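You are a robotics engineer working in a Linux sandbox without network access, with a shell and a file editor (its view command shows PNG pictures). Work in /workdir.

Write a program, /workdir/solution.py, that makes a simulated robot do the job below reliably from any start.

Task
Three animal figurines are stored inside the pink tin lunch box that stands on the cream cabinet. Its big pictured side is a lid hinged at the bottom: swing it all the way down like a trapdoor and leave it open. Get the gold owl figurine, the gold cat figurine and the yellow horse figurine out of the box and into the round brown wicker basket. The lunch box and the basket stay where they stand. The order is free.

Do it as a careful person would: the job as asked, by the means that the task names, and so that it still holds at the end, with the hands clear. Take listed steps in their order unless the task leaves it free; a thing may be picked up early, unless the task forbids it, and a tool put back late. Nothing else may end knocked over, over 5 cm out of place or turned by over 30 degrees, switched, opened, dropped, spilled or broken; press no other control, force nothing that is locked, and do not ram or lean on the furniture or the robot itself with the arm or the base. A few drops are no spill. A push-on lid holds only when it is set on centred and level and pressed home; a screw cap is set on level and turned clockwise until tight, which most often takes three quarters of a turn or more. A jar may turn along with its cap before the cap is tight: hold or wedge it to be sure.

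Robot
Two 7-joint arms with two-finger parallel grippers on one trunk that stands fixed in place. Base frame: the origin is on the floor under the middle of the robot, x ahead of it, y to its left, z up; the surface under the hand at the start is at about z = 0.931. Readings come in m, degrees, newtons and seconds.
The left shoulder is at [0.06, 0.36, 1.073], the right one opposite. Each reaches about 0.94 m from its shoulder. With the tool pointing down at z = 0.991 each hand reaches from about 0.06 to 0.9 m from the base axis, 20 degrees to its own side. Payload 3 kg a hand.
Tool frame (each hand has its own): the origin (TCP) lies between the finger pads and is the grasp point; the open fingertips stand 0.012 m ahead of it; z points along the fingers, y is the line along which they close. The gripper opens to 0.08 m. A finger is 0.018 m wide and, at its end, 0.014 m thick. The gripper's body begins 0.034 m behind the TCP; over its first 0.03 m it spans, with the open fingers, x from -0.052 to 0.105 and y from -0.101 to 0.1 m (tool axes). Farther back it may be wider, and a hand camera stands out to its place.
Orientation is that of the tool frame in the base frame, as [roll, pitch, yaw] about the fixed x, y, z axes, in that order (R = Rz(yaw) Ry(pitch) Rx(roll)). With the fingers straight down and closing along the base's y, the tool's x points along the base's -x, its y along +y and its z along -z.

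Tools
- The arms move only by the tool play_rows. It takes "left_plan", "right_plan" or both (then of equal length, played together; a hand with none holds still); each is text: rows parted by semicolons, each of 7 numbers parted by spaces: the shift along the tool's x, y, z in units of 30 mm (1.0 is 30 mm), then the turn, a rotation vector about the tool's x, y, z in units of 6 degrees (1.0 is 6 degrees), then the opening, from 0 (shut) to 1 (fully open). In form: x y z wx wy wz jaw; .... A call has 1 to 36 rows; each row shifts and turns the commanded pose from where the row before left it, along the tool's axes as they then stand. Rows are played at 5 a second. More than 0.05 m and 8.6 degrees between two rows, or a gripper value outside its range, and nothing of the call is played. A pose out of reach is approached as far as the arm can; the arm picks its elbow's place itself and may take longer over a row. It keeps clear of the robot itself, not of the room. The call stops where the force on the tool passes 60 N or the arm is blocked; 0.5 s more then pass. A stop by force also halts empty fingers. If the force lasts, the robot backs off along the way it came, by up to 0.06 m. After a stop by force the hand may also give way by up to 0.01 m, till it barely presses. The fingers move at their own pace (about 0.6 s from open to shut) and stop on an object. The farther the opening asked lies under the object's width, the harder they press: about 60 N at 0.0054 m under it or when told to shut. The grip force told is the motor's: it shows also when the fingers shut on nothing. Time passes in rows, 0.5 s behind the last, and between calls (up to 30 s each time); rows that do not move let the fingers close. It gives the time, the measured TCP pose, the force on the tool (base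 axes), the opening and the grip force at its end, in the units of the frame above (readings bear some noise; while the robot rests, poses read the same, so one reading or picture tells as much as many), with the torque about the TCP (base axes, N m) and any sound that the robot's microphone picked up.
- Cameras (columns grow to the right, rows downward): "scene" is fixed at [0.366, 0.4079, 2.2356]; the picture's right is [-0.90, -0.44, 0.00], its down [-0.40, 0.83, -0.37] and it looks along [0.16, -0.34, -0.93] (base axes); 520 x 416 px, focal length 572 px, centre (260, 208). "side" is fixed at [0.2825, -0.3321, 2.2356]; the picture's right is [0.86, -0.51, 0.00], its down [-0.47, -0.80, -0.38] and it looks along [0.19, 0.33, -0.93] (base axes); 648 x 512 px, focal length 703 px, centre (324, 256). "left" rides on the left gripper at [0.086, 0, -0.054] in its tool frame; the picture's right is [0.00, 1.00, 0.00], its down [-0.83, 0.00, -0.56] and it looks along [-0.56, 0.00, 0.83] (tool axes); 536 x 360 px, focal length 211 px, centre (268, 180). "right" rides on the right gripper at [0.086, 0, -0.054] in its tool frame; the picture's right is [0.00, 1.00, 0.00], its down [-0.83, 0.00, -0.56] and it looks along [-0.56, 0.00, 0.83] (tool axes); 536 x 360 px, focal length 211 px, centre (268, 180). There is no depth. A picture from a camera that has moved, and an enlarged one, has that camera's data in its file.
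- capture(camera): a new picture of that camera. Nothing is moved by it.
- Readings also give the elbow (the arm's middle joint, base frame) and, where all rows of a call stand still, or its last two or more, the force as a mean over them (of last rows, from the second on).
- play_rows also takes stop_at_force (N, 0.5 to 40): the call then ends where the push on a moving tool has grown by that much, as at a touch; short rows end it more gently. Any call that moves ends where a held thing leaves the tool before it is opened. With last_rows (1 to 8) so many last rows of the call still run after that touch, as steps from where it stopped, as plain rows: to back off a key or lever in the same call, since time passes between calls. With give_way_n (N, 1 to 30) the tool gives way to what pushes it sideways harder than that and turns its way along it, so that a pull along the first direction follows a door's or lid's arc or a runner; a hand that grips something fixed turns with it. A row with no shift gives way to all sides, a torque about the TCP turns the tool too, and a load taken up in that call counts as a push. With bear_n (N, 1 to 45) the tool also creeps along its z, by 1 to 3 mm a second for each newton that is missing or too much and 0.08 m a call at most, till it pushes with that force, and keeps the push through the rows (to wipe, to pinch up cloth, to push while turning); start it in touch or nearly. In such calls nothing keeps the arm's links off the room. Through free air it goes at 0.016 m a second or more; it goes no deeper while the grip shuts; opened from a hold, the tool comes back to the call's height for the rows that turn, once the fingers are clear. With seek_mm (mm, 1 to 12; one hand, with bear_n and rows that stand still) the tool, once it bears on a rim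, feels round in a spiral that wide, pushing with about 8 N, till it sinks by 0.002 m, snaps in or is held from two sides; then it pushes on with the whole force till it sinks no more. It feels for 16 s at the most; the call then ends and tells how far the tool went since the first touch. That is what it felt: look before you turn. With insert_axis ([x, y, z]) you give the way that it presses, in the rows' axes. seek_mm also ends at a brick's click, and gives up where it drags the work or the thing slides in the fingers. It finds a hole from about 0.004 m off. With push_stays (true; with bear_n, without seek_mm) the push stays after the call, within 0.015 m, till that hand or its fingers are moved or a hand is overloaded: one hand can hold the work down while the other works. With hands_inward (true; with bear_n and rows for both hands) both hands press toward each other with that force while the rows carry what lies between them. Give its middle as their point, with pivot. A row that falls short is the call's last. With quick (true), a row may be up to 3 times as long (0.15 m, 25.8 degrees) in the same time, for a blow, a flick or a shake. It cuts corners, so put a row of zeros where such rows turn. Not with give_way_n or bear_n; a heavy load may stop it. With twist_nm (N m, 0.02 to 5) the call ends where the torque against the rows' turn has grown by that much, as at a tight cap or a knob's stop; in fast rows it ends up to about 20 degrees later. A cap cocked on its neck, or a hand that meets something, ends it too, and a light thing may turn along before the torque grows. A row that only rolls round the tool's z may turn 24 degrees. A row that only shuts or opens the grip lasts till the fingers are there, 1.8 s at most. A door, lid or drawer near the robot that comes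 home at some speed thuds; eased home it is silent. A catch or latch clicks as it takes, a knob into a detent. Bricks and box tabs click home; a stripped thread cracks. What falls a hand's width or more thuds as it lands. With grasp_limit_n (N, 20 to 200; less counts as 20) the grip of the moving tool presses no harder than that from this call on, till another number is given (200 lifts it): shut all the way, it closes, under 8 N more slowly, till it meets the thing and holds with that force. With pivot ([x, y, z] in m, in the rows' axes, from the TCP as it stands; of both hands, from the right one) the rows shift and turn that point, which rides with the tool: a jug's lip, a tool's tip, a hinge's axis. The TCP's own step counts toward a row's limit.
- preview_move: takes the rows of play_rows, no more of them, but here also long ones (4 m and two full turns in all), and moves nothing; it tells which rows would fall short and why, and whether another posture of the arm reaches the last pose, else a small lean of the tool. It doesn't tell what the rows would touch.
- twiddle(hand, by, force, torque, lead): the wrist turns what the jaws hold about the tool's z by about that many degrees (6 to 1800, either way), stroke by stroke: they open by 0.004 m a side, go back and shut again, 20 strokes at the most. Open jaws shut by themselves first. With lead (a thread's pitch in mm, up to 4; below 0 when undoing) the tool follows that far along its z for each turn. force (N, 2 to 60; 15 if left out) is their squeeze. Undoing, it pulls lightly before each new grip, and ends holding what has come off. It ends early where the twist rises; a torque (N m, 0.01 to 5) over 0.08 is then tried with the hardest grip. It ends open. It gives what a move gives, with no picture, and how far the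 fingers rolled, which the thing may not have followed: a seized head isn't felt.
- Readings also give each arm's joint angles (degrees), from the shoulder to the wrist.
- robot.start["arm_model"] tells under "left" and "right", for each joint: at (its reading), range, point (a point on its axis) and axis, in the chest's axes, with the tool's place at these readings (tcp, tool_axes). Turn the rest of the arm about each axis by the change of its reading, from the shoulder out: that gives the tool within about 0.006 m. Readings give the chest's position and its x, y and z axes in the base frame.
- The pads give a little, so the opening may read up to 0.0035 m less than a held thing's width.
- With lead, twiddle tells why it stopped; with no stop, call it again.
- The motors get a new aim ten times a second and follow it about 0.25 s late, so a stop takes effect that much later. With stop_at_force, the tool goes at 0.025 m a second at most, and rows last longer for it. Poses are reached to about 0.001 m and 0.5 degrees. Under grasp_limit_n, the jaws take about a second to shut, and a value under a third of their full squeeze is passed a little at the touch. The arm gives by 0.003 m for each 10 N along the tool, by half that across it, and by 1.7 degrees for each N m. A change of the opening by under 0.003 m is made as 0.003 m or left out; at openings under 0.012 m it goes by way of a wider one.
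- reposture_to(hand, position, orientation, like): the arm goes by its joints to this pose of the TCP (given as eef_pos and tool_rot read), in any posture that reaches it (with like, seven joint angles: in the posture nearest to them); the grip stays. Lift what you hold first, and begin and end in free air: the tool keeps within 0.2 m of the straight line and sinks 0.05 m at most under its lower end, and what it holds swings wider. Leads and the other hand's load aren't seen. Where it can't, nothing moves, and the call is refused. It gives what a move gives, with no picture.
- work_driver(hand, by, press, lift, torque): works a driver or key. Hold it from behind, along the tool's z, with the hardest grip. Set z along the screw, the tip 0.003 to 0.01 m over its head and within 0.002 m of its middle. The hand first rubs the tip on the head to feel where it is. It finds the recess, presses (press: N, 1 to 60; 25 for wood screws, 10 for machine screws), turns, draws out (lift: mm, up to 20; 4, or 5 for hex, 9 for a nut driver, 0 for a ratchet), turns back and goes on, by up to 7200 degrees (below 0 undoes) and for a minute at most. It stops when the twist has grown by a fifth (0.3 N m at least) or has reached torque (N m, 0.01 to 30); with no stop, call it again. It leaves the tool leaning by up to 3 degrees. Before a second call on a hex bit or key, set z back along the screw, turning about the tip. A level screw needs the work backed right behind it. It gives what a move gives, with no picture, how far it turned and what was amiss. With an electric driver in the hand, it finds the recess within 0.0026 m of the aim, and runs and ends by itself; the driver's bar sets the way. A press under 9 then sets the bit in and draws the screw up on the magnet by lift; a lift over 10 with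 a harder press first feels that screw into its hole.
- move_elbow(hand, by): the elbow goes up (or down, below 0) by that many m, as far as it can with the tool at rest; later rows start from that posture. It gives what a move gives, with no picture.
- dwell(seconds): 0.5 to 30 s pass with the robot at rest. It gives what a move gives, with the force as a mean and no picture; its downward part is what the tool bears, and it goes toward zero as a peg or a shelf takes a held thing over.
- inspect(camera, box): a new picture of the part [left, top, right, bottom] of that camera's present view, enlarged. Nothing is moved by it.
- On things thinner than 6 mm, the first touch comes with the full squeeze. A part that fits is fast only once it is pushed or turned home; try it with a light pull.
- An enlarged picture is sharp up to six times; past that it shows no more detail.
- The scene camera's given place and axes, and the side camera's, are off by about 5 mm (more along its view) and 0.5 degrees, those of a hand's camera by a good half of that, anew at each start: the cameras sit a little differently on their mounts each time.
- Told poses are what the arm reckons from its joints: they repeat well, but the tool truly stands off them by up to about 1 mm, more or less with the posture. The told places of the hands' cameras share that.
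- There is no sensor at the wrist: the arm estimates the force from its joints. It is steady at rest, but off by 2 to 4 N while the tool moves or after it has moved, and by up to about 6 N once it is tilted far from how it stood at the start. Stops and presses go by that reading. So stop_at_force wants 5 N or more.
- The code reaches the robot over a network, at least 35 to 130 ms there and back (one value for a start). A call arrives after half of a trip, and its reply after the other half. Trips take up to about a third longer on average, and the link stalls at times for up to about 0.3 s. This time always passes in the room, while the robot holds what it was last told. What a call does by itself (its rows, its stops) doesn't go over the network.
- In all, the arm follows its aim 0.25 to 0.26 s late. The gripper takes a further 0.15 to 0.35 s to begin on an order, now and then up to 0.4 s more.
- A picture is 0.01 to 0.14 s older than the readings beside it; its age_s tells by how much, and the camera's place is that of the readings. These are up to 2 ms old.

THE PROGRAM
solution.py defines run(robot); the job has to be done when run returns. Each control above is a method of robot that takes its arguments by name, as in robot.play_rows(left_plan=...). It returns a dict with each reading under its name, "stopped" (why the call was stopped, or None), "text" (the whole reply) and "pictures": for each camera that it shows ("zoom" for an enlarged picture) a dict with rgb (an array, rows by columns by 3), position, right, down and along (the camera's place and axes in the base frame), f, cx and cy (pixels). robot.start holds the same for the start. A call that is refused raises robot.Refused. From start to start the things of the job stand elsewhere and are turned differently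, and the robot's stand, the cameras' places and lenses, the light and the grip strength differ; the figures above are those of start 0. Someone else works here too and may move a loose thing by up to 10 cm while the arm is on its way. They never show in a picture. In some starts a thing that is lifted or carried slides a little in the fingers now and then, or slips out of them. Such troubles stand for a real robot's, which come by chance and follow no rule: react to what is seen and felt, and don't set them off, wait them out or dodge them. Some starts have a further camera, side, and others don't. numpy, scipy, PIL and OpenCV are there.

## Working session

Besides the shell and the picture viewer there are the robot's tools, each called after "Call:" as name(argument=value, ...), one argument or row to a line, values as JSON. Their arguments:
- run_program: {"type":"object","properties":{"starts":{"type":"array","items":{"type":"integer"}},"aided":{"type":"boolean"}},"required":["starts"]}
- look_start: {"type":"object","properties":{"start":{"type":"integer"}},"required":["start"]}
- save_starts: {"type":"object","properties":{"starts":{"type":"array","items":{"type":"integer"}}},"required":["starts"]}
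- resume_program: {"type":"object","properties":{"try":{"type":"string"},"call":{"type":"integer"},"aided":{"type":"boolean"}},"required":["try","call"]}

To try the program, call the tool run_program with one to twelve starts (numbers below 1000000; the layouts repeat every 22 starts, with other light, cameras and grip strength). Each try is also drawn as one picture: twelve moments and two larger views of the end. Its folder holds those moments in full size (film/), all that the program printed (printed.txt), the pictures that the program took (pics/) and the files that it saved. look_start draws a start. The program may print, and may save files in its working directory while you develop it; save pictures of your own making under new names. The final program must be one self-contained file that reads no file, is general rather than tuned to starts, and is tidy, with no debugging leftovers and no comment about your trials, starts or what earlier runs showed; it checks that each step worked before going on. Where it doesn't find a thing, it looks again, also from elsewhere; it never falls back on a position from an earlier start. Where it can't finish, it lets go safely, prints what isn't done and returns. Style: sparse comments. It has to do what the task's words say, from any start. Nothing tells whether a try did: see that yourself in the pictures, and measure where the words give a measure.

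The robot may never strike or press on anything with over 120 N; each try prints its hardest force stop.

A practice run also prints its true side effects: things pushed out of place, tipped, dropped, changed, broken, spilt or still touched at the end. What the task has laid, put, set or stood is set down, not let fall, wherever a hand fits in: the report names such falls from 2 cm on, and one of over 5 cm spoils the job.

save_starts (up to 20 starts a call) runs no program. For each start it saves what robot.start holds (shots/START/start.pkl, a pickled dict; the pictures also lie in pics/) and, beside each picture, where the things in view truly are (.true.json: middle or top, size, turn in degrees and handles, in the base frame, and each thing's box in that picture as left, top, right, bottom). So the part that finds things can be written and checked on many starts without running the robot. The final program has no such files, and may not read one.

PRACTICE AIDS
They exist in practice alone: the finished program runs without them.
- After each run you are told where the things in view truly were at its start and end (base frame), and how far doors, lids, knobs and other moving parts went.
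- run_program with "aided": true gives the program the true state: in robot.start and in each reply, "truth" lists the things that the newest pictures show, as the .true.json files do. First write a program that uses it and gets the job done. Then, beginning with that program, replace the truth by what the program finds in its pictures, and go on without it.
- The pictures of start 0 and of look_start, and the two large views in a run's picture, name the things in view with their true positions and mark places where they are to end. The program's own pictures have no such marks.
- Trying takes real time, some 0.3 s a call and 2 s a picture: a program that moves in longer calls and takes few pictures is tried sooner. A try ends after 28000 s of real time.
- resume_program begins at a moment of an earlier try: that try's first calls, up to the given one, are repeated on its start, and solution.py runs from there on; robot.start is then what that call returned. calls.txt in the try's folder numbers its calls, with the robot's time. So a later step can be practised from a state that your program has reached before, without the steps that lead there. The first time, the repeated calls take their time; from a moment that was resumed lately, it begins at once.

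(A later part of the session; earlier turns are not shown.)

```bash
cd /workdir && cat dev/p5_plan.py
```

```text
# ---------------------------------------------------------------- planning the lid and the transfers

LIFTS = (0.026, 0.018, 0.01)
EASY, RISKY = 7, 13  # costs of a transfer


def lid_stroke(box, lean, aside, flip):
    """Tool poses and openings: into the gap behind the lid, then down with the lid resting on the near finger."""
    hinge = box.frame[:3, 3] + aside * box.frame[:3, 1]
    length = box.LID * box.scale

    def tool(tip, tilt):
        return aim(tip + TIP * box.up_lid(tilt), -box.up_lid(tilt), flip * box.frame[:3, 1])

    lid_edge = hinge + length * box.up_lid(box.angle) + 0.002 * box.up_lid(box.angle - 90)
    box_edge = hinge + box.scale * box.frame[:3, :3] @ (box.FRONT, 0, box.TOP)
    inward = box.up_lid(lean - 90)
    play = min(((box_edge - lid_edge) @ inward - FINGER) / 2, 0.008)
    opening = 0.022
    middle = lid_edge + (play - opening / 2) * inward
    poses = [tool(middle + back * box.up_lid(lean), lean) for back in (0.05, 0.008, -0.013)]
    openings = [opening] * 3
    # Half way down the hand stands still and the opening fingers lower the lid; this keeps the palm off the top.
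    first, halfway, opened, last = np.clip(box.angle + np.array([8, 8, 18, 18]), (0, 35, 45, 82.5), 82.5)
    stages = [(first, lean, opening, 0.016), (halfway, 40, opening, 0.016), (opened, 40, FULL_OPEN, 0.016),
              (opened, 40, FULL_OPEN, 0.016), (last, 35, FULL_OPEN, 0.012)]
    for before, after, count in zip(stages, stages[1:], (10, 10, 3, 14)):
        for angle, tilt, opening, depth in np.linspace(before, after, count):
            edge = hinge + length * box.up_lid(angle) - 0.002 * box.up_lid(angle - 90)
            poses.append(tool(edge - depth * box.up_lid(tilt) + opening / 2 * box.up_lid(tilt - 90), tilt))
            openings.append(opening)
    return poses, openings


def plan_lid(rig, room):
    """The lean, place and flip for the lid's stroke, the hand for it and the posture to begin in."""
    options = list(product((10, 18, 25), (0.04, -0.04, 0.075, -0.075), (1, -1)))
    paths = np.array([lid_stroke(room.box, *option)[0] for option in options])[:, [0, 2, 5, 9, 12, 22, 30, 35, 39]]
    bare = replace(room, with_lid=False)
    gaps = bare.clearance(paths[:, :-2], PALM).min(1)
    costs = 0.04 * np.array(options)[:, 0] + 5 * np.maximum(1 - gaps / 0.015, 0) ** 2
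    index, hand, posture = rig.choose(bare, paths, costs)
    return options[index], hand, posture


@dataclass
class Transfer:
    """One pick and place, as poses of the tool."""
    hand: str
    posture: np.ndarray
    ready: np.ndarray
    grasp: np.ndarray
    width: float
    opening: float
    cost: float
    lifted_posture: np.ndarray
    way: list = None
    goal: np.ndarray = None
    fall: float = 0.0
    basket: Basket = None  # where the basket stood when a goal in it was chosen


def cost_of(transfer):
    return transfer.cost if transfer else np.inf


def backed_off(tools, by=0.06):
    return shifted(tools, -by * tools[..., :3, 2])


def stand_offs(room, tools):
    """For each grasp, the nearest pose behind it at which the open hand is in free air."""
    ladder = np.stack([shifted(backed_off(tools, 0.06 + by), by / 3 * UP) for by in (0, 0.02, 0.04, 0.06, 0.09)], 1)
    return ladder[range(len(tools)), np.minimum(room.clearance(ladder, HAND_OUTLINE), 0.02).argmax(1)]


def grasp_poses(figure, from_above):
    """Tool poses that grip the upright figurine, each with the width there and a cost."""
    axes = figure.frame[:3, :3]
    for grip in figure.shape.grips:
        point = figure.frame[:3, 3] + figure.scale * axes @ grip.point
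        if from_above:
            step, leans, shorts = 15.0, range(-30, 31, 10), (0.0, 0.004)
        else:
            step, leans, shorts = 7.5, (*range(-85, -39, 5), *range(40, 86, 5)), (-0.002, 0.001)
        closings = [axes @ heading(grip.bearing + by) for by in np.arange(-90, 90, step) if abs(by) <= grip.leeway]
        for closing, sign, lean, short in product(closings, (1, -1), leans, shorts):
            y = sign * closing
            z = turn(y, lean) @ unit(y * y[2] - UP)
            yield aim(point - short * z, z, np.cross(y, z)), grip.width * figure.scale, grip.cost + 150 * short


def plain_grasps(room, figure, from_above):
    """Grasps of an upright figurine at which the hand fits in, as arrays: tool poses, widths, openings and costs."""
    tools, widths, costs = map(np.array, zip(*grasp_poses(figure, from_above)))
    others = room.without(figure.name)
    ways = np.stack([backed_off(tools, by) for by in (0, 0.015, 0.035, 0.06)], 1)
    palm = np.minimum(room.clearance(ways, PALM).min(1),
                      (room.shelf_distance(to_world(ways, PALM[:, :3])) - PALM[:, 3]).min((1, 2)) / 2.5)
    openings, best = np.zeros(len(tools)), np.full(len(tools), -1.0)
    for width, play in product(set(widths), (0.002, 0.003, 0.004, 0.006, 0.010)):
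        some = np.flatnonzero((widths == width) & (palm > 0.002))
        fingers = others.clearance(ways[some, :3], finger_balls(width + 2 * play)).min(1, initial=1)
        better = np.minimum(fingers, play) > best[some]
        best[some[better]], openings[some[better]] = np.minimum(fingers, play)[better], width + 2 * play
    costs = costs + 4 * np.maximum(1 - palm / 0.012, 0) ** 2 + 4 * np.maximum(1 - best / 0.007, 0) ** 2
    keep = [i for i in np.argsort(costs) if best[i] > 0]
    return tools[keep], widths[keep], openings[keep], costs[keep]


def contacts(figure, tools):
    """The figurine's skin in each tool's frame, and for each finger: where it would touch, the normal there, how
    far out it has to pass, and a cost that grows near the pad's edge and if the figurine meets the palm."""
    def lanes(skin):
        local = to_world(seen, skin * figure.scale).astype(np.float32)
        x, y, z = np.moveaxis(local, -1, 0)
        return local, np.array([y, -y]) - ((np.abs(x) > 0.009) | (z > TIP - 0.002))

    seen = np.linalg.inv(tools) @ figure.frame
    points, sides = lanes(figure.shape.skin)
    passes = lanes(figure.shape.bulk)[1].max(-1)
    x, _, z = np.moveaxis(points, -1, 0)
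    reach = sides - 0.6 * np.maximum(-0.007 - z, 0)
    weights = np.exp(np.maximum(reach - reach.max(-1, keepdims=True), -0.02) / 0.001)
    weights /= weights.sum(-1, keepdims=True)
    touches = np.einsum("snp,npi->sni", weights, points)
    touches[..., 1] = (reach.max(-1) + passes - sides.max(-1)) * [[1], [-1]]
    normals = np.einsum("nij,snj->sni", seen[:, :3, :3], weights @ figure.shape.normals)
    costs = (300 * np.maximum(np.abs(touches[..., ::2]) - 0.004, 0).sum(-1)
             + 0.4e6 * np.maximum(touches[..., 2] - 0.001, 0) ** 2
             + 500 * np.maximum(-0.031 - (z + (np.abs(x) > 0.025)).min(-1), 0) + 50 * (reach.max(-1).sum(0) < 0.005))
    return points, touches, normals / np.maximum(norm(normals), 0.8)[..., None], passes, costs


def pinch(figure, depth, tools):
    """Centres the tools on what lies between their fingers. A grip costs more the less it holds, and if the
    figurine can't hang down from it by the given depth."""
    points, touches, normals, sides, costs = contacts(figure, tools)
    line, middle = unit(touches[0] - touches[1] + 0.002 * EY), touches[..., 1].mean(0)
    openings = 2 * (sides - [middle, -middle]).max(0) + 0.008
    costs = (costs.sum(0) + 12 * (3 - line[:, 1] - ((normals[0] - normals[1]) * line).sum(-1))
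             + 25 * norm((figure.middle - tools[:, :3, 3])[:, :2]) + 1000 * np.maximum(openings - FULL_OPEN, 0)
             + 150 * np.maximum(depth - (0.85 * points[..., 2] + 0.5 * np.abs(points[..., 0])).max(-1), 0))
    return (shifted(tools, middle[:, None] * tools[:, :3, 1]), (touches[0] - touches[1])[:, 1],
            np.clip(openings, 0, FULL_OPEN), costs)


def hook(figure, box, tools):
    """Sets the inner finger of the open hand beside the figurine, as far behind it as can be."""
    _, touches, normals, sides, costs = contacts(figure, tools)
    inward = tools[:, :3, 1] @ box.frame[:3, 0]
    inner, sign = ((inward < 0).astype(int), np.arange(len(tools))), np.sign(inward)
    costs = costs[inner] + 30 * (1 - sign * normals[inner][:, 1]) + 30 * np.maximum(0.75 - np.abs(inward), 0)
    aside = sign * (sides[inner] + 0.003 - FULL_OPEN / 2)
    return shifted(tools, aside[:, None] * tools[:, :3, 1]), 0 * aside, np.full(len(tools), FULL_OPEN), costs


def bred_grasps(room, figure, fitted, random):
    """Holds of any kind, bred from random ones, for a figurine that lies or stands in a corner."""
    def rated(tools):
        tools, widths, openings, costs = fitted(tools)
        ways = np.stack([shifted(tools, 0.003 * UP), *(backed_off(tools, by) for by in (0, 0.02, 0.05))], 1)
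        opened = hand[:, :3] + openings[:, None, None, None] / 2 * np.outer(sides, EY)
        gaps = others.distance(to_world(ways, opened)) - hand[:, 3]
        least = gaps.min((1, 2))
        costs += 8 * np.clip(1 - least / 0.006, 0, 1.5) ** 2 + 100 * np.maximum(0.001 - gaps, 0).sum((1, 2))
        return [tools, widths, openings, costs, least]

    def elite(columns, count):
        order = np.argsort(columns[3])
        kinds = np.round(columns[0][order, :3] * (2, 0, 14, 50))
        return [column[order[np.sort(np.unique(kinds, axis=0, return_index=True)[1])[:count]]] for column in columns]

    others, count = room.without(figure.name), 3000
    hand = np.vstack([PALM, finger_balls(0), grown(WRIST, 0.012)])
    sides = np.sign(hand[:, 1]) * (np.arange(len(hand)) >= len(PALM))
    yaws = random.uniform(-1, 1, count) * (70 if room.box.holds(figure) else 180)
    axes = (room.box.frame[:3, :3] @ turn(UP, yaws) @ turn(EY, random.uniform(90, 180, count))
            @ turn(UP, random.normal(0, 15, count) + random.choice((0, 180), count)))
    best = rated(pose(random.choice(figure.shape.skin * figure.scale, count) @ figure.frame[:3, :3].T
                      + figure.frame[:3, 3], axes))
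    for count, step in zip(np.geomspace(600, 200, 30).astype(int), np.geomspace(1, 0.25, 30)):
        best = elite(best, count)
        parents = best[0][(len(best[0]) * random.random(450) ** 1.5).astype(int)]
        children = rated(parents @ pose(random.normal(0, 0.003 * step, (len(parents), 3)),
                                        turn(random.normal(0, 7 * step, (len(parents), 3)), 1)))
        best = [np.concatenate(pair) for pair in zip(best, children)]
    best = elite(best, 300)
    keep = [i for i in np.argsort(best[3]) if best[4][i] > 0 and best[3][i] < 16]
    return [column[keep] for column in best[:4]]


def reachable_grasps(rig, room, grasps):
    """The best grasps for each hand and each lean of the tool."""
    tools, widths, openings, costs = (column[:300] for column in grasps)
    if not len(tools):
        return []
    paths = np.stack([stand_offs(room, tools), backed_off(tools), tools, shifted(tools, 0.015 * UP)], 1)
    kinds = np.round(np.column_stack([tools[:, 2, 0] * 10, tools[:, 2, 3] * 500]))
    found = []
    for hand in HANDS:
        first, last, cost = rig.best_postures(room, hand, paths)
        cost, taken = cost + costs, []
        for i in np.argsort(cost)[:np.isfinite(cost).sum()]:
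            if taken.count(tuple(kinds[i])) < 2:
                taken.append(tuple(kinds[i]))
                found.append(Transfer(hand, first[i], paths[i, 0], tools[i], widths[i], openings[i], cost[i], last[i]))
    return sorted(found, key=cost_of)


def in_hand(figure, tool):
    return placed(np.linalg.inv(tool), figure.balls())


def resting(tools, load, level):
    """The tool poses raised or lowered so that the load just touches the level."""
    lowest = (to_world(tools, load[:, :3])[..., 2] - load[:, 3]).min(-1)
    return shifted(tools, np.multiply.outer(level - lowest, UP))


def basket_spots(room, figure, anywhere):
    """Places on the basket's floor, with costs: near the wall and close up, to leave room for the rest."""
    basket = room.basket
    ring = (basket.TAPER * basket.radius - basket.WALL - 0.03) * heading(np.arange(0, 360, 20.0))
    spots = basket.foot + np.vstack([ring, 1.17 * ring, 0.5 * ring[::2], np.zeros(3)])
    costs = np.repeat((0, 0.5, 1.5, 2), (18, 18, 9, 1))
    inside = [other.balls() for other in room.without(figure.name).figures.values() if basket.holds(other)]
    if inside:
        gap = balls_distance(spots * (1, 1, 0), np.vstack(inside) * (1, 1, 0, 1)) - figure.shape.foot_radius
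        costs += 150 * np.maximum(0.008 - gap, 0) + 100 * np.maximum(gap - 0.01, 0) * (len(inside) == 1)
    keep = np.flatnonzero(costs < costs.min() + (3 if anywhere else 0.45))
    keep = keep[::1 + len(keep) // (20 if anywhere else 8)]
    return spots[keep], costs[keep]


def basket_goals(rig, room, figure, transfer, spots, spot_costs):
    """Ways to end the transfer in the basket, with the figurine as low and as upright as the hand allows."""
    basket, others = room.basket, room.without(figure.name)
    load = in_hand(figure, transfer.grasp)
    hand = np.vstack([grown(PALM, 0.003), grown(finger_balls(transfer.width + 0.012), 0.001), load])
    grasp, middle = transfer.grasp[:3, :3], to_local(transfer.grasp, figure.middle)
    axis = grasp.T @ figure.frame[:3, 2]
    plumb = aim(np.zeros(3), -UP, np.cross(UP, grasp[:, 1]))[:3, :3]
    tilted = [grasp] if figure.upright else plumb @ turn(EY, np.array([-32, -16, 0, 16, 32]))
    options = list(product(tilted, range(-160, 161, 20), range(len(spots))))
    options = [options[i] for i in rig.random.permutation(len(options))[:400]]
    axes = turn(UP, [yaw for _, yaw, _ in options]) @ np.array([axes for axes, _, _ in options])
    tools = resting(pose(spots[[spot for _, _, spot in options]] - axes @ middle, axes), load,
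                    basket.foot[2] + basket.FLOOR)
    costs = np.array([spot_costs[spot] + 0.004 * abs(yaw) for _, yaw, spot in options]) + 1 - axes[:, 2] @ axis
    found, waiting = [], np.flatnonzero(rig.arms[transfer.hand].within_reach(tools))
    outside = replace(others, basket=None, figures={}).clearance(tools[waiting], PALM, floors=False)
    costs[waiting] += 3 * np.maximum(1 - outside / 0.02, 0) ** 2
    waiting = waiting[outside > 0.005]
    for fall in (0, 0.003, 0.006, 0.009, 0.012, 0.016, 0.022, 0.03, 0.038):
        raised = shifted(tools[waiting], fall * UP)
        fits = Room(room.table, basket=basket).clearance(raised, hand, floors=False) > 0
        fits[fits] = others.clearance(raised[fits], hand, floors=False) > 0
        found += [replace(transfer, goal=goal, fall=fall, basket=basket, cost=transfer.cost + cost + 250 * fall)
                  for goal, cost in zip(raised[fits], costs[waiting[fits]])]
        waiting = waiting[~fits]
        if len(found) > 30:
            break
    return found


def ways_to_basket(room, figure, transfer):
    """Corner points of the carry: straight across, round the box's corner, or over the box."""
    load = in_hand(figure, transfer.grasp)
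    ends = np.array([transfer.grasp, transfer.goal])
    up, over = resting(ends, load, room.basket.foot[2] + room.basket.height + 0.03)
    start, end = to_local(room.box.frame, ends[:, :3, 3])
    corner = between(up, over, 2)[0]
    corner[:2, 3] = to_world(room.box.frame, np.array([(min(start[0], -0.13), end[1], 0)]))[0, :2]
    high = resting(ends, load, room.table + 0.235)
    return [([up, between(up, over, 2)[0], over], 0.0), ([up, corner, over], 0.3), ([*high, over], 1.5)]


def best_carry(rig, room, figure, transfers):
    """The cheapest of the transfers whose way is clear for load, hand and arm."""
    others, best = room.without(figure.name), None
    transfers = sorted(transfers, key=cost_of)
    for first in range(0, len(transfers), 90):
        if cost_of(best) < transfers[first].cost + 0.7:
            break
        for hand in HANDS:
            batch, paths = [], []
            for transfer in transfers[first:first + 90]:
                if transfer.hand != hand:
                    continue
                corners = [transfer.grasp, *transfer.way, transfer.goal]
                path = np.array([step for a, b in zip(corners, corners[1:]) for step in between(a, b, 10)])
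                load = in_hand(figure, transfer.grasp)
                palm, gaps = (others.clearance(path, balls, floors=False) for balls in (PALM, load))
                if palm.min() > min(palm[0] - 0.002, 0.001) and gaps.min() > min(gaps[0], 0) - 0.001:
                    tight = 4 * max(1 - np.minimum(palm, gaps)[-31:-10].min() / 0.028, 0) ** 2
                    batch.append(replace(transfer, cost=transfer.cost + tight))
                    paths.append(path[1::2])
            if batch:
                starts = np.array([transfer.lifted_posture for transfer in batch])
                costs = rig.track(others, hand, starts, np.array(paths))[2] + [transfer.cost for transfer in batch]
                if costs.min() < cost_of(best):
                    best = replace(batch[costs.argmin()], cost=costs.min())
    return best


def plan_to_basket(rig, room, figure, grasps, anywhere):
    spots = basket_spots(room, figure, anywhere)
    goals = [goal for transfer in grasps for goal in basket_goals(rig, room, figure, transfer, *spots)]
    goals = sorted(goals, key=cost_of)[:300]
    return best_carry(rig, room, figure, [replace(goal, way=way, cost=goal.cost + cost)
                                          for goal in goals for way, cost in ways_to_basket(room, figure, goal)])


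def plan_to_lid(rig, room, figure, grasps):
    """Draws the figurine out onto the open lid, where it can be gripped from above."""
    box, options = room.box, []
    side = np.sign(to_local(box.frame, room.basket.foot)[1])
    inward = to_local(box.frame, figure.balls()[:, :3])[:, 0].max()
    outward = -np.clip(inward + 0.027, 0, 0.13) * box.frame[:3, 0]
    # A foot that touches the lid's edge would take the box along, so it is swung inward before the lift.
    swing = turn(box.frame[:3, 1], -5 * (figure.upright and box.holds(figure) and inward < 0.055))
    spots = ((0.125, 0.045, 0), (0.125, 0, 0.3), (0.10, 0.045, 0.8), (0.125, -0.045, 1))
    for transfer, (out, aside, cost), yaw, lift in product(grasps[:16], spots, (0, -20, 20), LIFTS):
        spot = to_world(box.lid_frame(), box.scale * np.array([(0.002, side * aside, out)]))[0]
        grasp, axes = transfer.grasp, turn(UP, yaw) @ transfer.grasp[:3, :3]
        goal = resting(pose(spot - axes @ to_local(grasp, figure.middle), axes), in_hand(figure, grasp), spot[2])
        swung = pose(grasp[:3, 3] + 0.003 * UP, swing @ grasp[:3, :3])
        way = [swung, shifted(swung, (lift - 0.003) * UP), shifted(grasp, max(lift, 0.016) * UP + outward),
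               shifted(goal, 0.02 * UP)]
        options.append(replace(transfer, way=way, goal=goal, cost=transfer.cost + cost + 0.01 * abs(yaw) - 60 * lift))
    return best_carry(rig, room, figure, options)


def plan_forward(rig, room, figure, grasps):
    """Draws a figurine from the back of the box to its front, when the hand has no room to lift it."""
    balls = figure.balls()
    by = (to_local(room.box.frame, balls[:, :3])[:, 0] - balls[:, 3]).min() - 0.005
    options = []
    for transfer, aside in product(grasps[:16] if by > 0.006 else [], (0, -0.4, 0.4)):
        ends = [transfer.grasp, shifted(transfer.grasp, by * room.box.frame[:3, :3] @ (-1, aside, 0))]
        cost = 1 + 30 * abs(to_local(room.box.frame, ends[1][:3, 3])[1])
        options.append(replace(transfer, way=[shifted(end, 0.003 * UP) for end in ends], goal=ends[1],
                               cost=transfer.cost + cost))
    return best_carry(rig, room, figure, options)


def plan_stage(rig, room, figure, grasps):
    grasps = reachable_grasps(rig, room, grasps)
    staged = plan_to_lid(rig, room, figure, grasps)
    if cost_of(staged) > RISKY and room.box.holds(figure):
        return min(staged, plan_forward(rig, room, figure, grasps), key=cost_of)
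    return staged


def plan_transfer(rig, room, figure, bold):
    """Into the basket if the hand can get low enough there with it, else to a better place on the lid."""
    def bred(hold, detail):
        return bred_grasps(room, figure, partial(hold, figure, detail), rig.random)

    direct, staged, inside = None, None, room.box.holds(figure)
    if not inside:
        grasps = (reachable_grasps(rig, room, plain_grasps(room, figure, True)) if figure.upright else
                  reachable_grasps(rig, room, bred(pinch, room.basket.height - 0.03))[:24])
        for anywhere in (False, True):
            direct = plan_to_basket(rig, room, figure, grasps, anywhere) or direct
            if direct and direct.fall < (0.017 if anywhere else 0.01):
                return direct
        if direct and (bold or norm(figure.middle - room.box.point(-0.12, 0, 0.03)) < 0.06):
            return direct
    if figure.upright:
        staged = plan_stage(rig, room, figure, plain_grasps(room, figure, False))
    if cost_of(staged) > EASY:
        staged = min(staged, plan_stage(rig, room, figure, bred(pinch, 0)), key=cost_of)
    if inside and cost_of(staged) > EASY and not bold:
        raise Stuck(f"the {figure.name} is hard to get at")
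    if inside and cost_of(staged) > RISKY:
        staged = plan_forward(rig, room, figure, reachable_grasps(rig, room, bred(hook, room.box))) or staged
    if not (staged or direct):
        raise Stuck(f"no way found to take the {figure.name}")
    return staged or direct


def plan_onward(rig, room, figure, transfer):
    """A new way into the basket for a figurine that is already held."""
    held = replace(transfer, grasp=rig.tool(transfer.hand), lifted_posture=rig.joints(transfer.hand))
    onward = plan_to_basket(rig, room, figure, [held], True)
    if not onward:
        raise Trouble("the basket can't be reached with this grip")
    return onward


def plan_retreat(room, tool, opening):
    """Two steps up or back, whichever leaves the hand more room."""
    balls, ways = np.vstack([PALM, finger_balls(opening)]), []
    for first in (shifted(tool, 0.055 * UP), backed_off(tool, 0.055)):
        for second in (shifted(first, 0.04 * UP), backed_off(first, 0.04)):
            gaps = room.clearance(np.array(between(tool, first, 6) + between(first, second, 3)), balls)
            ways.append((np.minimum(gaps, 0.01).sum(), [first, second]))
    return max(ways, key=SCORE)[1]


def plan_views(rig, room, mount, target, radius, elevation):
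    """A hand and two postures in which its camera sees the surroundings of the target from different sides."""
    cameras, costs = [], []
    bearings = np.arange(90, 270, 15) + rig.random.uniform(0, 15)
    distance = np.clip(2.3 * radius, 0.23, 0.34)
    for bearing, height, farther, roll in product(bearings, (25, 38, 52, 68), (0, 0.04), (0, 180)):
        away = room.box.frame[:3, :3] @ turn(UP, bearing) @ turn(EY, -height)
        camera = aim(target + (distance + farther) * away[:, 0], -away[:, 0], turn(away[:, 0], roll) @ -away[:, 1])
        cameras.append(camera @ pose(np.zeros(3), turn(EX, -8)))
        costs.append(0.02 * abs(height - elevation) + 0.005 * abs(bearing - 180) + 5 * farther)
    tools = np.array(cameras) @ np.linalg.inv(mount)
    eyes = np.array(cameras)[:, :3, 3]
    keep = ((room.clearance(tools, HAND_OUTLINE) > 0.035)
            & (room.shelf_distance(np.linspace(eyes, target, 8)[:-1]).min(0) > 0.02))
    tools, eyes, costs = tools[keep], eyes[keep], np.array(costs)[keep]
    marks = np.vstack([target, target + 0.6 * radius * heading(np.arange(0, 360, 45.0))])
    shown = replace(room, figures={}).shows(np.repeat(eyes, len(marks), 0), np.tile(marks, (len(eyes), 1)))
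    costs -= 4 * shown.reshape(-1, len(marks)).mean(1)
    apart = np.degrees(norm(unit(eyes - target)[:, None] - unit(eyes - target)))
    offers = [(np.inf, None, None)]
    for hand in HANDS if len(tools) else ():
        q, _, cost = rig.best_postures(room, hand, tools[:, None], 6)
        cost += costs + 0.5 * rig.parked(hand)
        pairs = cost[:, None] + cost + 0.15 * np.maximum(42 - apart, 0) + 0.004 * norm(q[:, None] - q)
        pair = q[list(np.unravel_index(pairs.argmin(), pairs.shape))]
        offers.append((pairs.min(), hand, pair[np.argsort(norm(pair - rig.joints(hand)))]))
    cost, hand, postures = min(offers, key=SCORE)
    if not np.isfinite(cost):
        raise Stuck("no clear place to look from")
    return hand, postures
```

```bash
cd /workdir && cat dev/p4_rig.py dev/p7_watch.py
```

```text
# ---------------------------------------------------------------- moving the arms

def find_way(nodes, clear):
    """The nodes to pass from the first one to the second, or None. A link is checked once a way uses it."""
    costs = norm(nodes[:, None] - nodes) ** 2
    for _ in range(80):
        onward, way = dijkstra(costs, indices=1, return_predecessors=True)[1], [0]
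        if onward[0] < 0:
            break
        while way[-1] != 1:
            way.append(onward[way[-1]])
        for a, b in zip(way, way[1:]):
            costs[[a, b], [b, a]] *= clear(nodes[a], nodes[b])
        if costs[way[:-1], way[1:]].all():
            stops = [0]
            while stops[-1] != 1:
                stops.append(next(b for b in way[::-1] if clear(nodes[stops[-1]], nodes[b])))
            return list(nodes[stops[1:]])
    return None


class Rig:
    """The robot's controls, with moves that are checked against the room first."""

    def __init__(self, robot):
        self.robot = robot
        self.state = dict(robot.start)
        self.arms = {hand: Arm(hand, robot.start) for hand in HANDS}
        self.opening = {hand: FULL_OPEN for hand in HANDS}
        self.random = np.random.default_rng(2)

    def call(self, control, **arguments):
        try:
            reply = getattr(self.robot, control)(**arguments)
        except self.robot.Refused as why:
            raise Trouble(f"{control} was refused: {why}") from None
        self.state.update(reply)
        return reply

    def tool(self, hand):
        axes = Rotation.from_euler("xyz", self.state[hand + "_tool_rot"], degrees=True).as_matrix()
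        return pose(self.state[hand + "_eef_pos"], axes)

    def joints(self, hand):
        return np.array(self.state[hand + "_joint angles"])

    def width(self, hand):
        return self.state[hand + "_gripper_width"]

    def short_of(self, hand, goal):
        return norm(goal[:3, 3] - self.tool(hand)[:3, 3])

    def play(self, hand, rows, **options):
        """Returns why the rows were stopped, or None."""
        for first in range(0, len(rows), 36):
            plan = "; ".join(" ".join(f"{value:.5f}" for value in row) for row in rows[first:first + 36])
            stopped = self.call("play_rows", **{hand + "_plan": plan}, **options)["stopped"]
            if stopped:
                return stopped
        return None

    def follow(self, hand, goals, speed=0.12, openings=None, **options):
        """Straight lines through the goals. Returns why the move was stopped, or None."""
        here, rows = self.tool(hand), []
        for index, goal in enumerate(goals):
            if openings is not None:
                self.opening[hand] = openings[index]
            count = max(norm(goal[:3, 3] - here[:3, 3]) / (speed / 5), norm(twist(here, goal)) / 6, 1)
            for step in between(here, goal, int(np.ceil(count))):
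                rows.append([*to_local(here, step[:3, 3]) / 0.03, *twist(here, step) / 6,
                             self.opening[hand] / FULL_OPEN])
                here = step
        return self.play(hand, rows, **options)

    def move(self, hand, goals, **options):
        stopped = self.follow(hand, goals, **options)
        if stopped or self.short_of(hand, goals[-1]) > 0.008:
            raise Trouble(stopped or "the hand didn't get where it should")

    def set_opening(self, hand, opening, **options):
        self.opening[hand] = min(opening, FULL_OPEN)
        self.play(hand, [[0] * 6 + [self.opening[hand] / FULL_OPEN]] * 3, **options)

    def settle(self):
        self.call("dwell", seconds=0.6)

    def balls_before(self, camera):
        """The parts of the robot that may stand in the camera's way."""
        balls = []
        for hand, arm in self.arms.items():
            if hand == camera:
                balls.append(placed(self.tool(hand), grown(finger_balls(self.width(hand)), 0.005)))
            else:
                balls.append(np.column_stack([arm.centres(self.joints(hand)), arm.radii + 0.004]))
        return np.vstack(balls)

    def gaps(self, room, hand, centres, other=None):
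        """Gap of each of the arm's balls to the room, the two arm stands and the other arm."""
        idle = HANDS[hand == "left"]
        other = self.joints(idle) if other is None else other
        body = [np.column_stack([self.arms[idle].centres(other), self.arms[idle].radii + 0.02])[::2]]
        body += [row_of_balls(arm.shoulder - 0.2 * UP, arm.shoulder, 0.11, 3) for arm in self.arms.values()]
        gaps = room.distance(centres)
        gaps[:, 6:] = np.minimum(gaps[:, 6:], balls_distance(centres[:, 6:], np.vstack(body)))
        return gaps - self.arms[hand].radii

    def track(self, room, hand, q, paths):
        """Follows each path from its posture. Returns the first and last postures and a cost (inf: no way)."""
        arm = self.arms[hand]
        q, first, cost = q.copy(), None, np.zeros(len(q))
        for index in range(paths.shape[1]):
            alive = np.flatnonzero(np.isfinite(cost))
            if not len(alive):
                break
            moved, arrived = arm.solve(q[alive], paths[alive, index], 5 if index else 14)
            gap = self.gaps(room, hand, arm.centres(moved), PARKED)[:, :-len(HAND_OUTLINE)].min(1)
            smooth = (np.abs(moved - q[alive]).max(1) < 40) | (index == 0)
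            here = arm.strain(moved) + 4 * np.maximum(1 - gap / 0.06, 0) ** 2
            cost[alive] = np.where(arrived & smooth & (gap > 0.012), np.maximum(cost[alive], here), np.inf)
            q[alive] = moved
            first = q.copy() if index == 0 else first
        return first, q, cost

    def best_postures(self, room, hand, paths, tries=12):
        """For each path, the best posture to begin it in, the posture at its end, and the cost."""
        arm = self.arms[hand]
        first, last, cost = np.zeros((len(paths), 7)), np.zeros((len(paths), 7)), np.full(len(paths), np.inf)
        near = np.flatnonzero(arm.within_reach(paths).all(1))
        if len(near):
            guesses = arm.guesses(paths[near, 0], tries)
            guesses[:, 0] = self.joints(hand)
            starts, ends, costs = self.track(room, hand, guesses.reshape(-1, 7), np.repeat(paths[near], tries, 0))
            costs += 0.003 * norm(starts - self.joints(hand))
            best = costs.reshape(-1, tries).argmin(1) + tries * np.arange(len(near))
            first[near], last[near], cost[near] = starts[best], ends[best], costs[best]
        return first, last, cost

    def choose(self, room, paths, costs, hands=HANDS):
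        """The best of the paths, as its index, the hand for it and the posture to begin it in."""
        paths, offers = np.array(paths), []
        for hand in hands:
            first, _, cost = self.best_postures(room, hand, paths)
            index = np.argmin(cost + costs)
            offers.append(((cost + costs)[index], index, hand, first[index]))
        cost, index, hand, q = min(offers, key=SCORE)
        if not np.isfinite(cost):
            raise Trouble("no clear posture reaches there")
        return index, hand, q

    def route(self, room, hand, goal):
        """Postures to pass on a clear way to the goal. Near its ends the way needs less room."""
        def spare(q):
            centres = arm.centres(q)
            wanted = (tight + 0.15 * norm(centres[:, None] - ends)).min(1) - 0.004
            return (self.gaps(room, hand, centres) - np.minimum(wanted, margin)).min(1)

        def clear(a, b):
            sweep = 4 * norm(np.diff(arm.centres(np.linspace(a, b, 5)), axis=0)).max()
            return all(spare(np.linspace(a, b, int(sweep / step) + 3)).min() > 0 for step in (0.1, 0.02))

        arm, start = self.arms[hand], self.joints(hand)
        ends = arm.centres(np.array([start, goal]))
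        tight = self.gaps(room, hand, ends).min(1, keepdims=True)
        for margin, scatter in product((0.045, 0.03, 0.022), (20, 35)):
            if clear(start, goal):
                return [goal]
            vias = start + self.random.uniform(-0.2, 1.2, (500, 1)).clip(0, 1) * (goal - start)
            vias = self.random.normal(vias, self.random.uniform(3, scatter, (500, 1))).clip(arm.low + 10, arm.high - 10)
            way = find_way(np.vstack([start, goal, vias[(spare(vias) > 0.008) & (vias[:, 3] > 45)][:120]]), clear)
            if way:
                return way
        raise Trouble("no clear way for the arm")

    def pass_through(self, hand, via):
        """Goes to a posture, in legs short enough to keep to the checked way. Tells whether it got there."""
        arm, start = self.arms[hand], self.joints(hand)
        for q in np.linspace(start, via, int(np.ceil((np.abs(via - start).max() - 1) / 45)) + 1)[1:]:
            tool = arm.tool_at(q)
            angles = Rotation.from_matrix(tool[:3, :3]).as_euler("xyz", degrees=True)
            try:
                stopped = self.call("reposture_to", hand=hand, position=tool[:3, 3].tolist(),
                                    orientation=angles.tolist(), like=q.tolist())["stopped"]
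            except Trouble:
                self.move(hand, arm.tool_at(np.linspace(self.joints(hand), q, 9)[1:6]))
                return False
            if stopped:
                raise Trouble(stopped)
            if norm(np.subtract(*arm.centres(np.array([self.joints(hand), q])))).max() > 0.06:
                return False
        return True

    def travel(self, room, hand, goal):
        for _ in range(5):
            if all(self.pass_through(hand, via) for via in self.route(room, hand, goal)):
                return
        raise Trouble("the arm didn't take up its posture")

    def parked(self, hand):
        return np.abs(self.joints(hand) - PARKED).max() < 10

    def park(self, room, hand):
        if not self.parked(hand):
            self.travel(room, hand, PARKED)

    def bring(self, room, hand, q):
        self.park(room, HANDS[hand == "left"])
        self.travel(room, hand, q)


# ---------------------------------------------------------------- keeping track of the room

LID_ANGLES = (5, 8, 12, 16, 20, 88)
SURE, LIKELY = 0.45, 0.3


class Watch:
    """Finds the things of the job and keeps the room up to date."""

    def __init__(self, rig):
        self.rig = rig
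        self.room = Room(ROUGH_TOP)
        self.lenses = rig.robot.start["pictures"]
        self.mount = np.linalg.inv(rig.tool("left")) @ camera_frame(self.lenses["left"])
        self.offsets = np.zeros((len(CAMERAS), 6))
        self.doubt = spread([0.004, 0.004, 0.008, 0.6, 0.6, 0.4] * 2, [0.0025, 0.0025, 0.008, 0.2, 0.2, 0.2] * 2)
        self.uncalibrated = set(HANDS)
        self.whites = {}
        self.missing = {}

    def look(self, camera, target=None, radius=None):
        """A new view; with a target, a hand camera's view of it, enlarged."""
        lens = self.lenses[camera]
        low, high = np.zeros(2), np.array(lens["rgb"].shape[1::-1])
        if target is not None:
            local = to_local(self.rig.tool(camera) @ self.mount, target)
            scale = lens["f"] / max(local[2], 0.02)
            middle = (lens["cx"], lens["cy"]) + scale * local[:2]
            low, high = np.clip(middle - scale * radius, 0, high - 60), np.clip(middle + scale * radius, 60, high)
        picture = self.rig.call("inspect", camera=camera, box=[int(side) for side in (*low, *high)])["pictures"]["zoom"]
        if target is None and camera in self.uncalibrated and self.rig.opening[camera] == FULL_OPEN:
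            self.calibrate(camera, picture)
        view = View(camera, picture, self.rig.balls_before(camera))
        view.frame = view.corrected(self.offsets[view.index])
        if self.whites.get(view.index) is None:
            top = lattice(pose(ROUGH_TOP * UP), np.arange(0.4, 0.85, 0.015), np.arange(-0.4, 0.3, 0.015))
            self.whites[view.index] = view.commonest_tone(top)
        if self.whites[view.index] is None:
            view.free[:] = 0
        else:
            view.tones -= self.whites[view.index]
        return view

    def with_cameras(self, thing, *sigmas):
        return Fit(thing, block_diag(spread(*sigmas), self.doubt), self.offsets)

    def calibrate(self, hand, picture):
        """Finds how the hand's camera sits on its mount, from where it sees the fingers."""
        fingers = self.with_cameras(Fingers(self.rig.tool(hand), self.rig.width(hand)), 0.0002)
        view = View(hand, picture, np.zeros((0, 4)))
        fit = best_fit(fingers, [view], Room(0), (0.005, 0.003, 0.002, 0.0015), 200, 0.94)
        if fit.share > 0.85:
            self.offsets, self.doubt = fit.offsets, fit.covariance[1:, 1:]
            self.uncalibrated.remove(hand)

    def align(self, view):
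        """Finds how a fixed camera sits on its mount, from where it sees the box."""
        prior = self.with_cameras(self.room.box, 0.001, 0.001, 0.001, 0.2, 0.003, 0.5)
        fit = best_fit(prior, [view], self.room, MEDIUM, 40, 0.9)
        if fit.share > 0.6 and fit.count > 25:
            self.offsets = fit.offsets
        view.frame = view.corrected(self.offsets[view.index])

    def take_box(self, fits, views, least):
        fit = max((fit for fit in fits if fit.thing.angle > 2.5), key=MERIT, default=None)
        if not fit or fit.share < least:
            raise Astray("the lunch box wasn't found")
        for view in views:
            view.frame = view.corrected(fit.offsets[view.index])
        self.room.move_box(fit.thing)
        return fit

    def find_box(self, views):
        bare = Room(self.room.table)
        guess = guess_box(views, self.room)
        rough = best_fit(Fit(guess, spread(0.02, 0.02, 0.007, 8, 0.01, 0.01)), views, bare, WIDE, 8).thing
        self.take_box([fit_edges(self.with_cameras(replace(rough, angle=angle), 0.03, 0.03, 0.01, 8, 0.03, 2),
                                 views, bare, NARROW) for angle in LID_ANGLES], views, 0.4)

    def measure_box(self, close, views, least):
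        box, fits = self.room.box, []
        for angle in sorted(LID_ANGLES, key=lambda angle: abs(angle - box.angle)):
            prior = self.with_cameras(replace(box, angle=angle), 0.015, 0.015, 0.007, 3, 0.02, 2)
            fits.append(best_fit(prior, close, self.room, MEDIUM, 10, 0.82))
            if fits[-1].share > 0.82 and fits[-1].thing.angle > 2.5:
                break
        self.offsets = self.take_box(fits, views, least).offsets

    def find_basket(self, views, least=0.45):
        fits = []
        for guess in guess_baskets(views, self.room):
            prior = Fit(guess, spread(0.02, 0.02, 0.003, 0.004))
            fits.append(best_fit(prior, views, self.room, (0.02, 0.012, 0.006, 0.004), 8, 0.75))
            if fits[-1].merit > 0.6:
                break
        fit = max(fits, key=MERIT)
        if fit.merit < least:
            raise Astray("the basket wasn't found")
        self.room.move_basket(fit.thing)

    def find_furniture(self, views):
        steep = [view for view in views if CAMERAS[view.index] in HANDS or view.frame[2, 2] < -0.75]
        frame = shifted(self.room.box.frame, -Box.HINGE * UP)
        self.room.shelf, self.room.top, self.room.edges = find_shelf(steep, frame), frame, find_top(steep, frame)

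    def survey(self):
        """Finds box, basket and furniture from afar, then measures the box from close by."""
        room, first_time = self.room, not (self.missing or self.room.figures)
        self.rig.settle()
        far = [self.look(camera) for camera in self.lenses]
        if first_time:
            room.box, room.table = None, ROUGH_TOP
        self.find_box(far)
        if first_time:
            self.find_furniture(far)
        self.find_basket(far, 0.25)
        wide, close = self.two_views(room.box.point(-0.03, 0, 0.1), 0.17, 50)
        try:
            self.measure_box(close, far + wide, 0.78)
        except Astray:
            self.find_box(wide)
            self.measure_box(close, far + wide, 0.65)
        for view in far:
            if CAMERAS[view.index] not in HANDS:
                self.align(view)
        self.find_basket(far + wide)
        if first_time:
            self.find_furniture(far)
            self.missing = {name: Figure(name, pose(room.box.point(0.03, 0, 0))) for name in SHAPES}

    def two_views(self, target, radius, elevation):
        """Wide and enlarged views of the target from two sides."""
        hand, postures = plan_views(self.rig, self.room, self.mount, target, radius, elevation)
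        wide, close = [], []
        for posture in postures:
            self.rig.bring(self.room, hand, posture)
            self.rig.settle()
            wide.append(self.look(hand))
            close.append(self.look(hand, target, radius))
        return wide, close

    def far_views(self):
        return [self.look(camera) for camera in self.lenses if camera not in HANDS]

    def track(self, thing, middle, play, views):
        """Fits a thing anew, with the fixed cameras' help if the views leave doubt. Returns the fit and the views."""
        fit = refit(thing, play, [view for view in views if norm(view.eye - middle) < 0.4], self.room)
        if fit.merit < 0.55:
            views = views + self.far_views()
            fit = refit(thing, play, views, self.room)
        return fit, views

    def check_box(self, views):
        room, play = self.room, spread(0.008, 0.005, 0.0005, 2, 0.001, 1)
        fit, views = self.track(room.box, room.box.point(0, 0, 0.08), play, views)
        if fit.count < 25:
            return
        if fit.share < 0.7:
            swung = max((fit_edges(Fit(replace(room.box, angle=angle), play), views, room, NARROW)
                         for angle in range(8, 89, 8)), key=MERIT)
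            fit = swung if swung.merit > fit.merit + 0.15 else fit
        if fit.share < 0.55:
            raise Astray("the lunch box isn't as expected")
        room.move_box(fit.thing)

    def check_basket(self, views):
        basket = self.room.basket
        fit, views = self.track(basket, basket.foot + basket.height * UP, spread(0.012, 0.012, 0.001, 0.001), views)
        if fit.share > 0.5:
            self.room.move_basket(fit.thing)
        elif fit.count > 25:
            self.find_basket(views)

    def check(self, views):
        self.check_box(views)
        self.check_basket(views)

    def glance(self, hand):
        self.rig.settle()
        return [self.look(hand)]

    def lose(self, name):
        self.missing[name] = self.room.figures.pop(name)

    def regain(self, figure):
        self.room.figures[figure.name] = figure
        del self.missing[figure.name]

    def compare(self, figure, views, play):
        maps = [clues(view, figure.name, self.room, figure.middle) for view in views]
        return refine_figure(figure, views, maps, self.room, play)

    def examine(self, place, radius, hint=None):
        """Checks the figurines known at a place and looks for the missing ones. Returns the doubtful finds."""
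        room, doubtful = self.room, []
        target, near = np.append(place[:2], room.table + 0.045), radius < 0.12
        try:
            wide, close = self.two_views(target, radius, 68 if room.basket.covers(place) else 25 if near else 50)
        except Stuck:
            return []
        self.check(wide)
        for name, figure in list(room.figures.items()):
            if norm(figure.middle - target) < radius and in_sight(figure, close, room):
                score, seen = self.compare(figure, close, 0.004)
                if score < LIKELY:
                    self.lose(name)
                elif near:
                    room.figures[name] = seen
        for name, last in sorted(self.missing.items()):
            score, figure = find_figure(hint if hint and hint.name == name else last, close, room, target, radius)
            if near and score > (LIKELY if room.basket.holds(last) and room.basket.holds(figure) else SURE):
                self.regain(figure)
            elif score > LIKELY:
                doubtful.append((score, figure))
        return doubtful

    def search(self, name):
        """Looks for a missing figurine where it was last, then in the basket, in the box and all over the top."""
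        room, last, doubtful = self.room, self.missing[name], []
        front, back, right = room.edges
        zones = lattice(room.top, np.linspace(front, back, 5)[1::2], np.linspace(right, 0.2, 5)[1::2]).reshape(-1, 3)
        places = [(room.box.point(0.02, 0, 0), 0.11), (room.basket.foot, 0.09)]
        places.sort(key=lambda place: norm(place[0] - last.middle))
        places.insert(int(room.box.holds(last) or room.basket.covers(last.middle)), (last.middle, 0.19))
        places += [(zone, 0.22) for zone in zones[np.argsort(norm(zones - last.middle))]]
        if room.basket.holds(last):
            # Unless it shows beside the basket, it lies hidden under the others.
            places, doubtful = places[:2], [(SURE, last)]
        for place, radius in places:
            for _, hint in self.examine(place, radius):
                if hint.name == name:
                    doubtful += [(score, figure) for score, figure in self.examine(hint.middle, 0.08, hint)
                                 if figure.name == name and norm(figure.middle - hint.middle) < 0.015]
            if name in room.figures:
                return
        if not doubtful:
            raise Stuck(f"the {name} wasn't found")
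        self.regain(max(doubtful, key=SCORE)[1])
```

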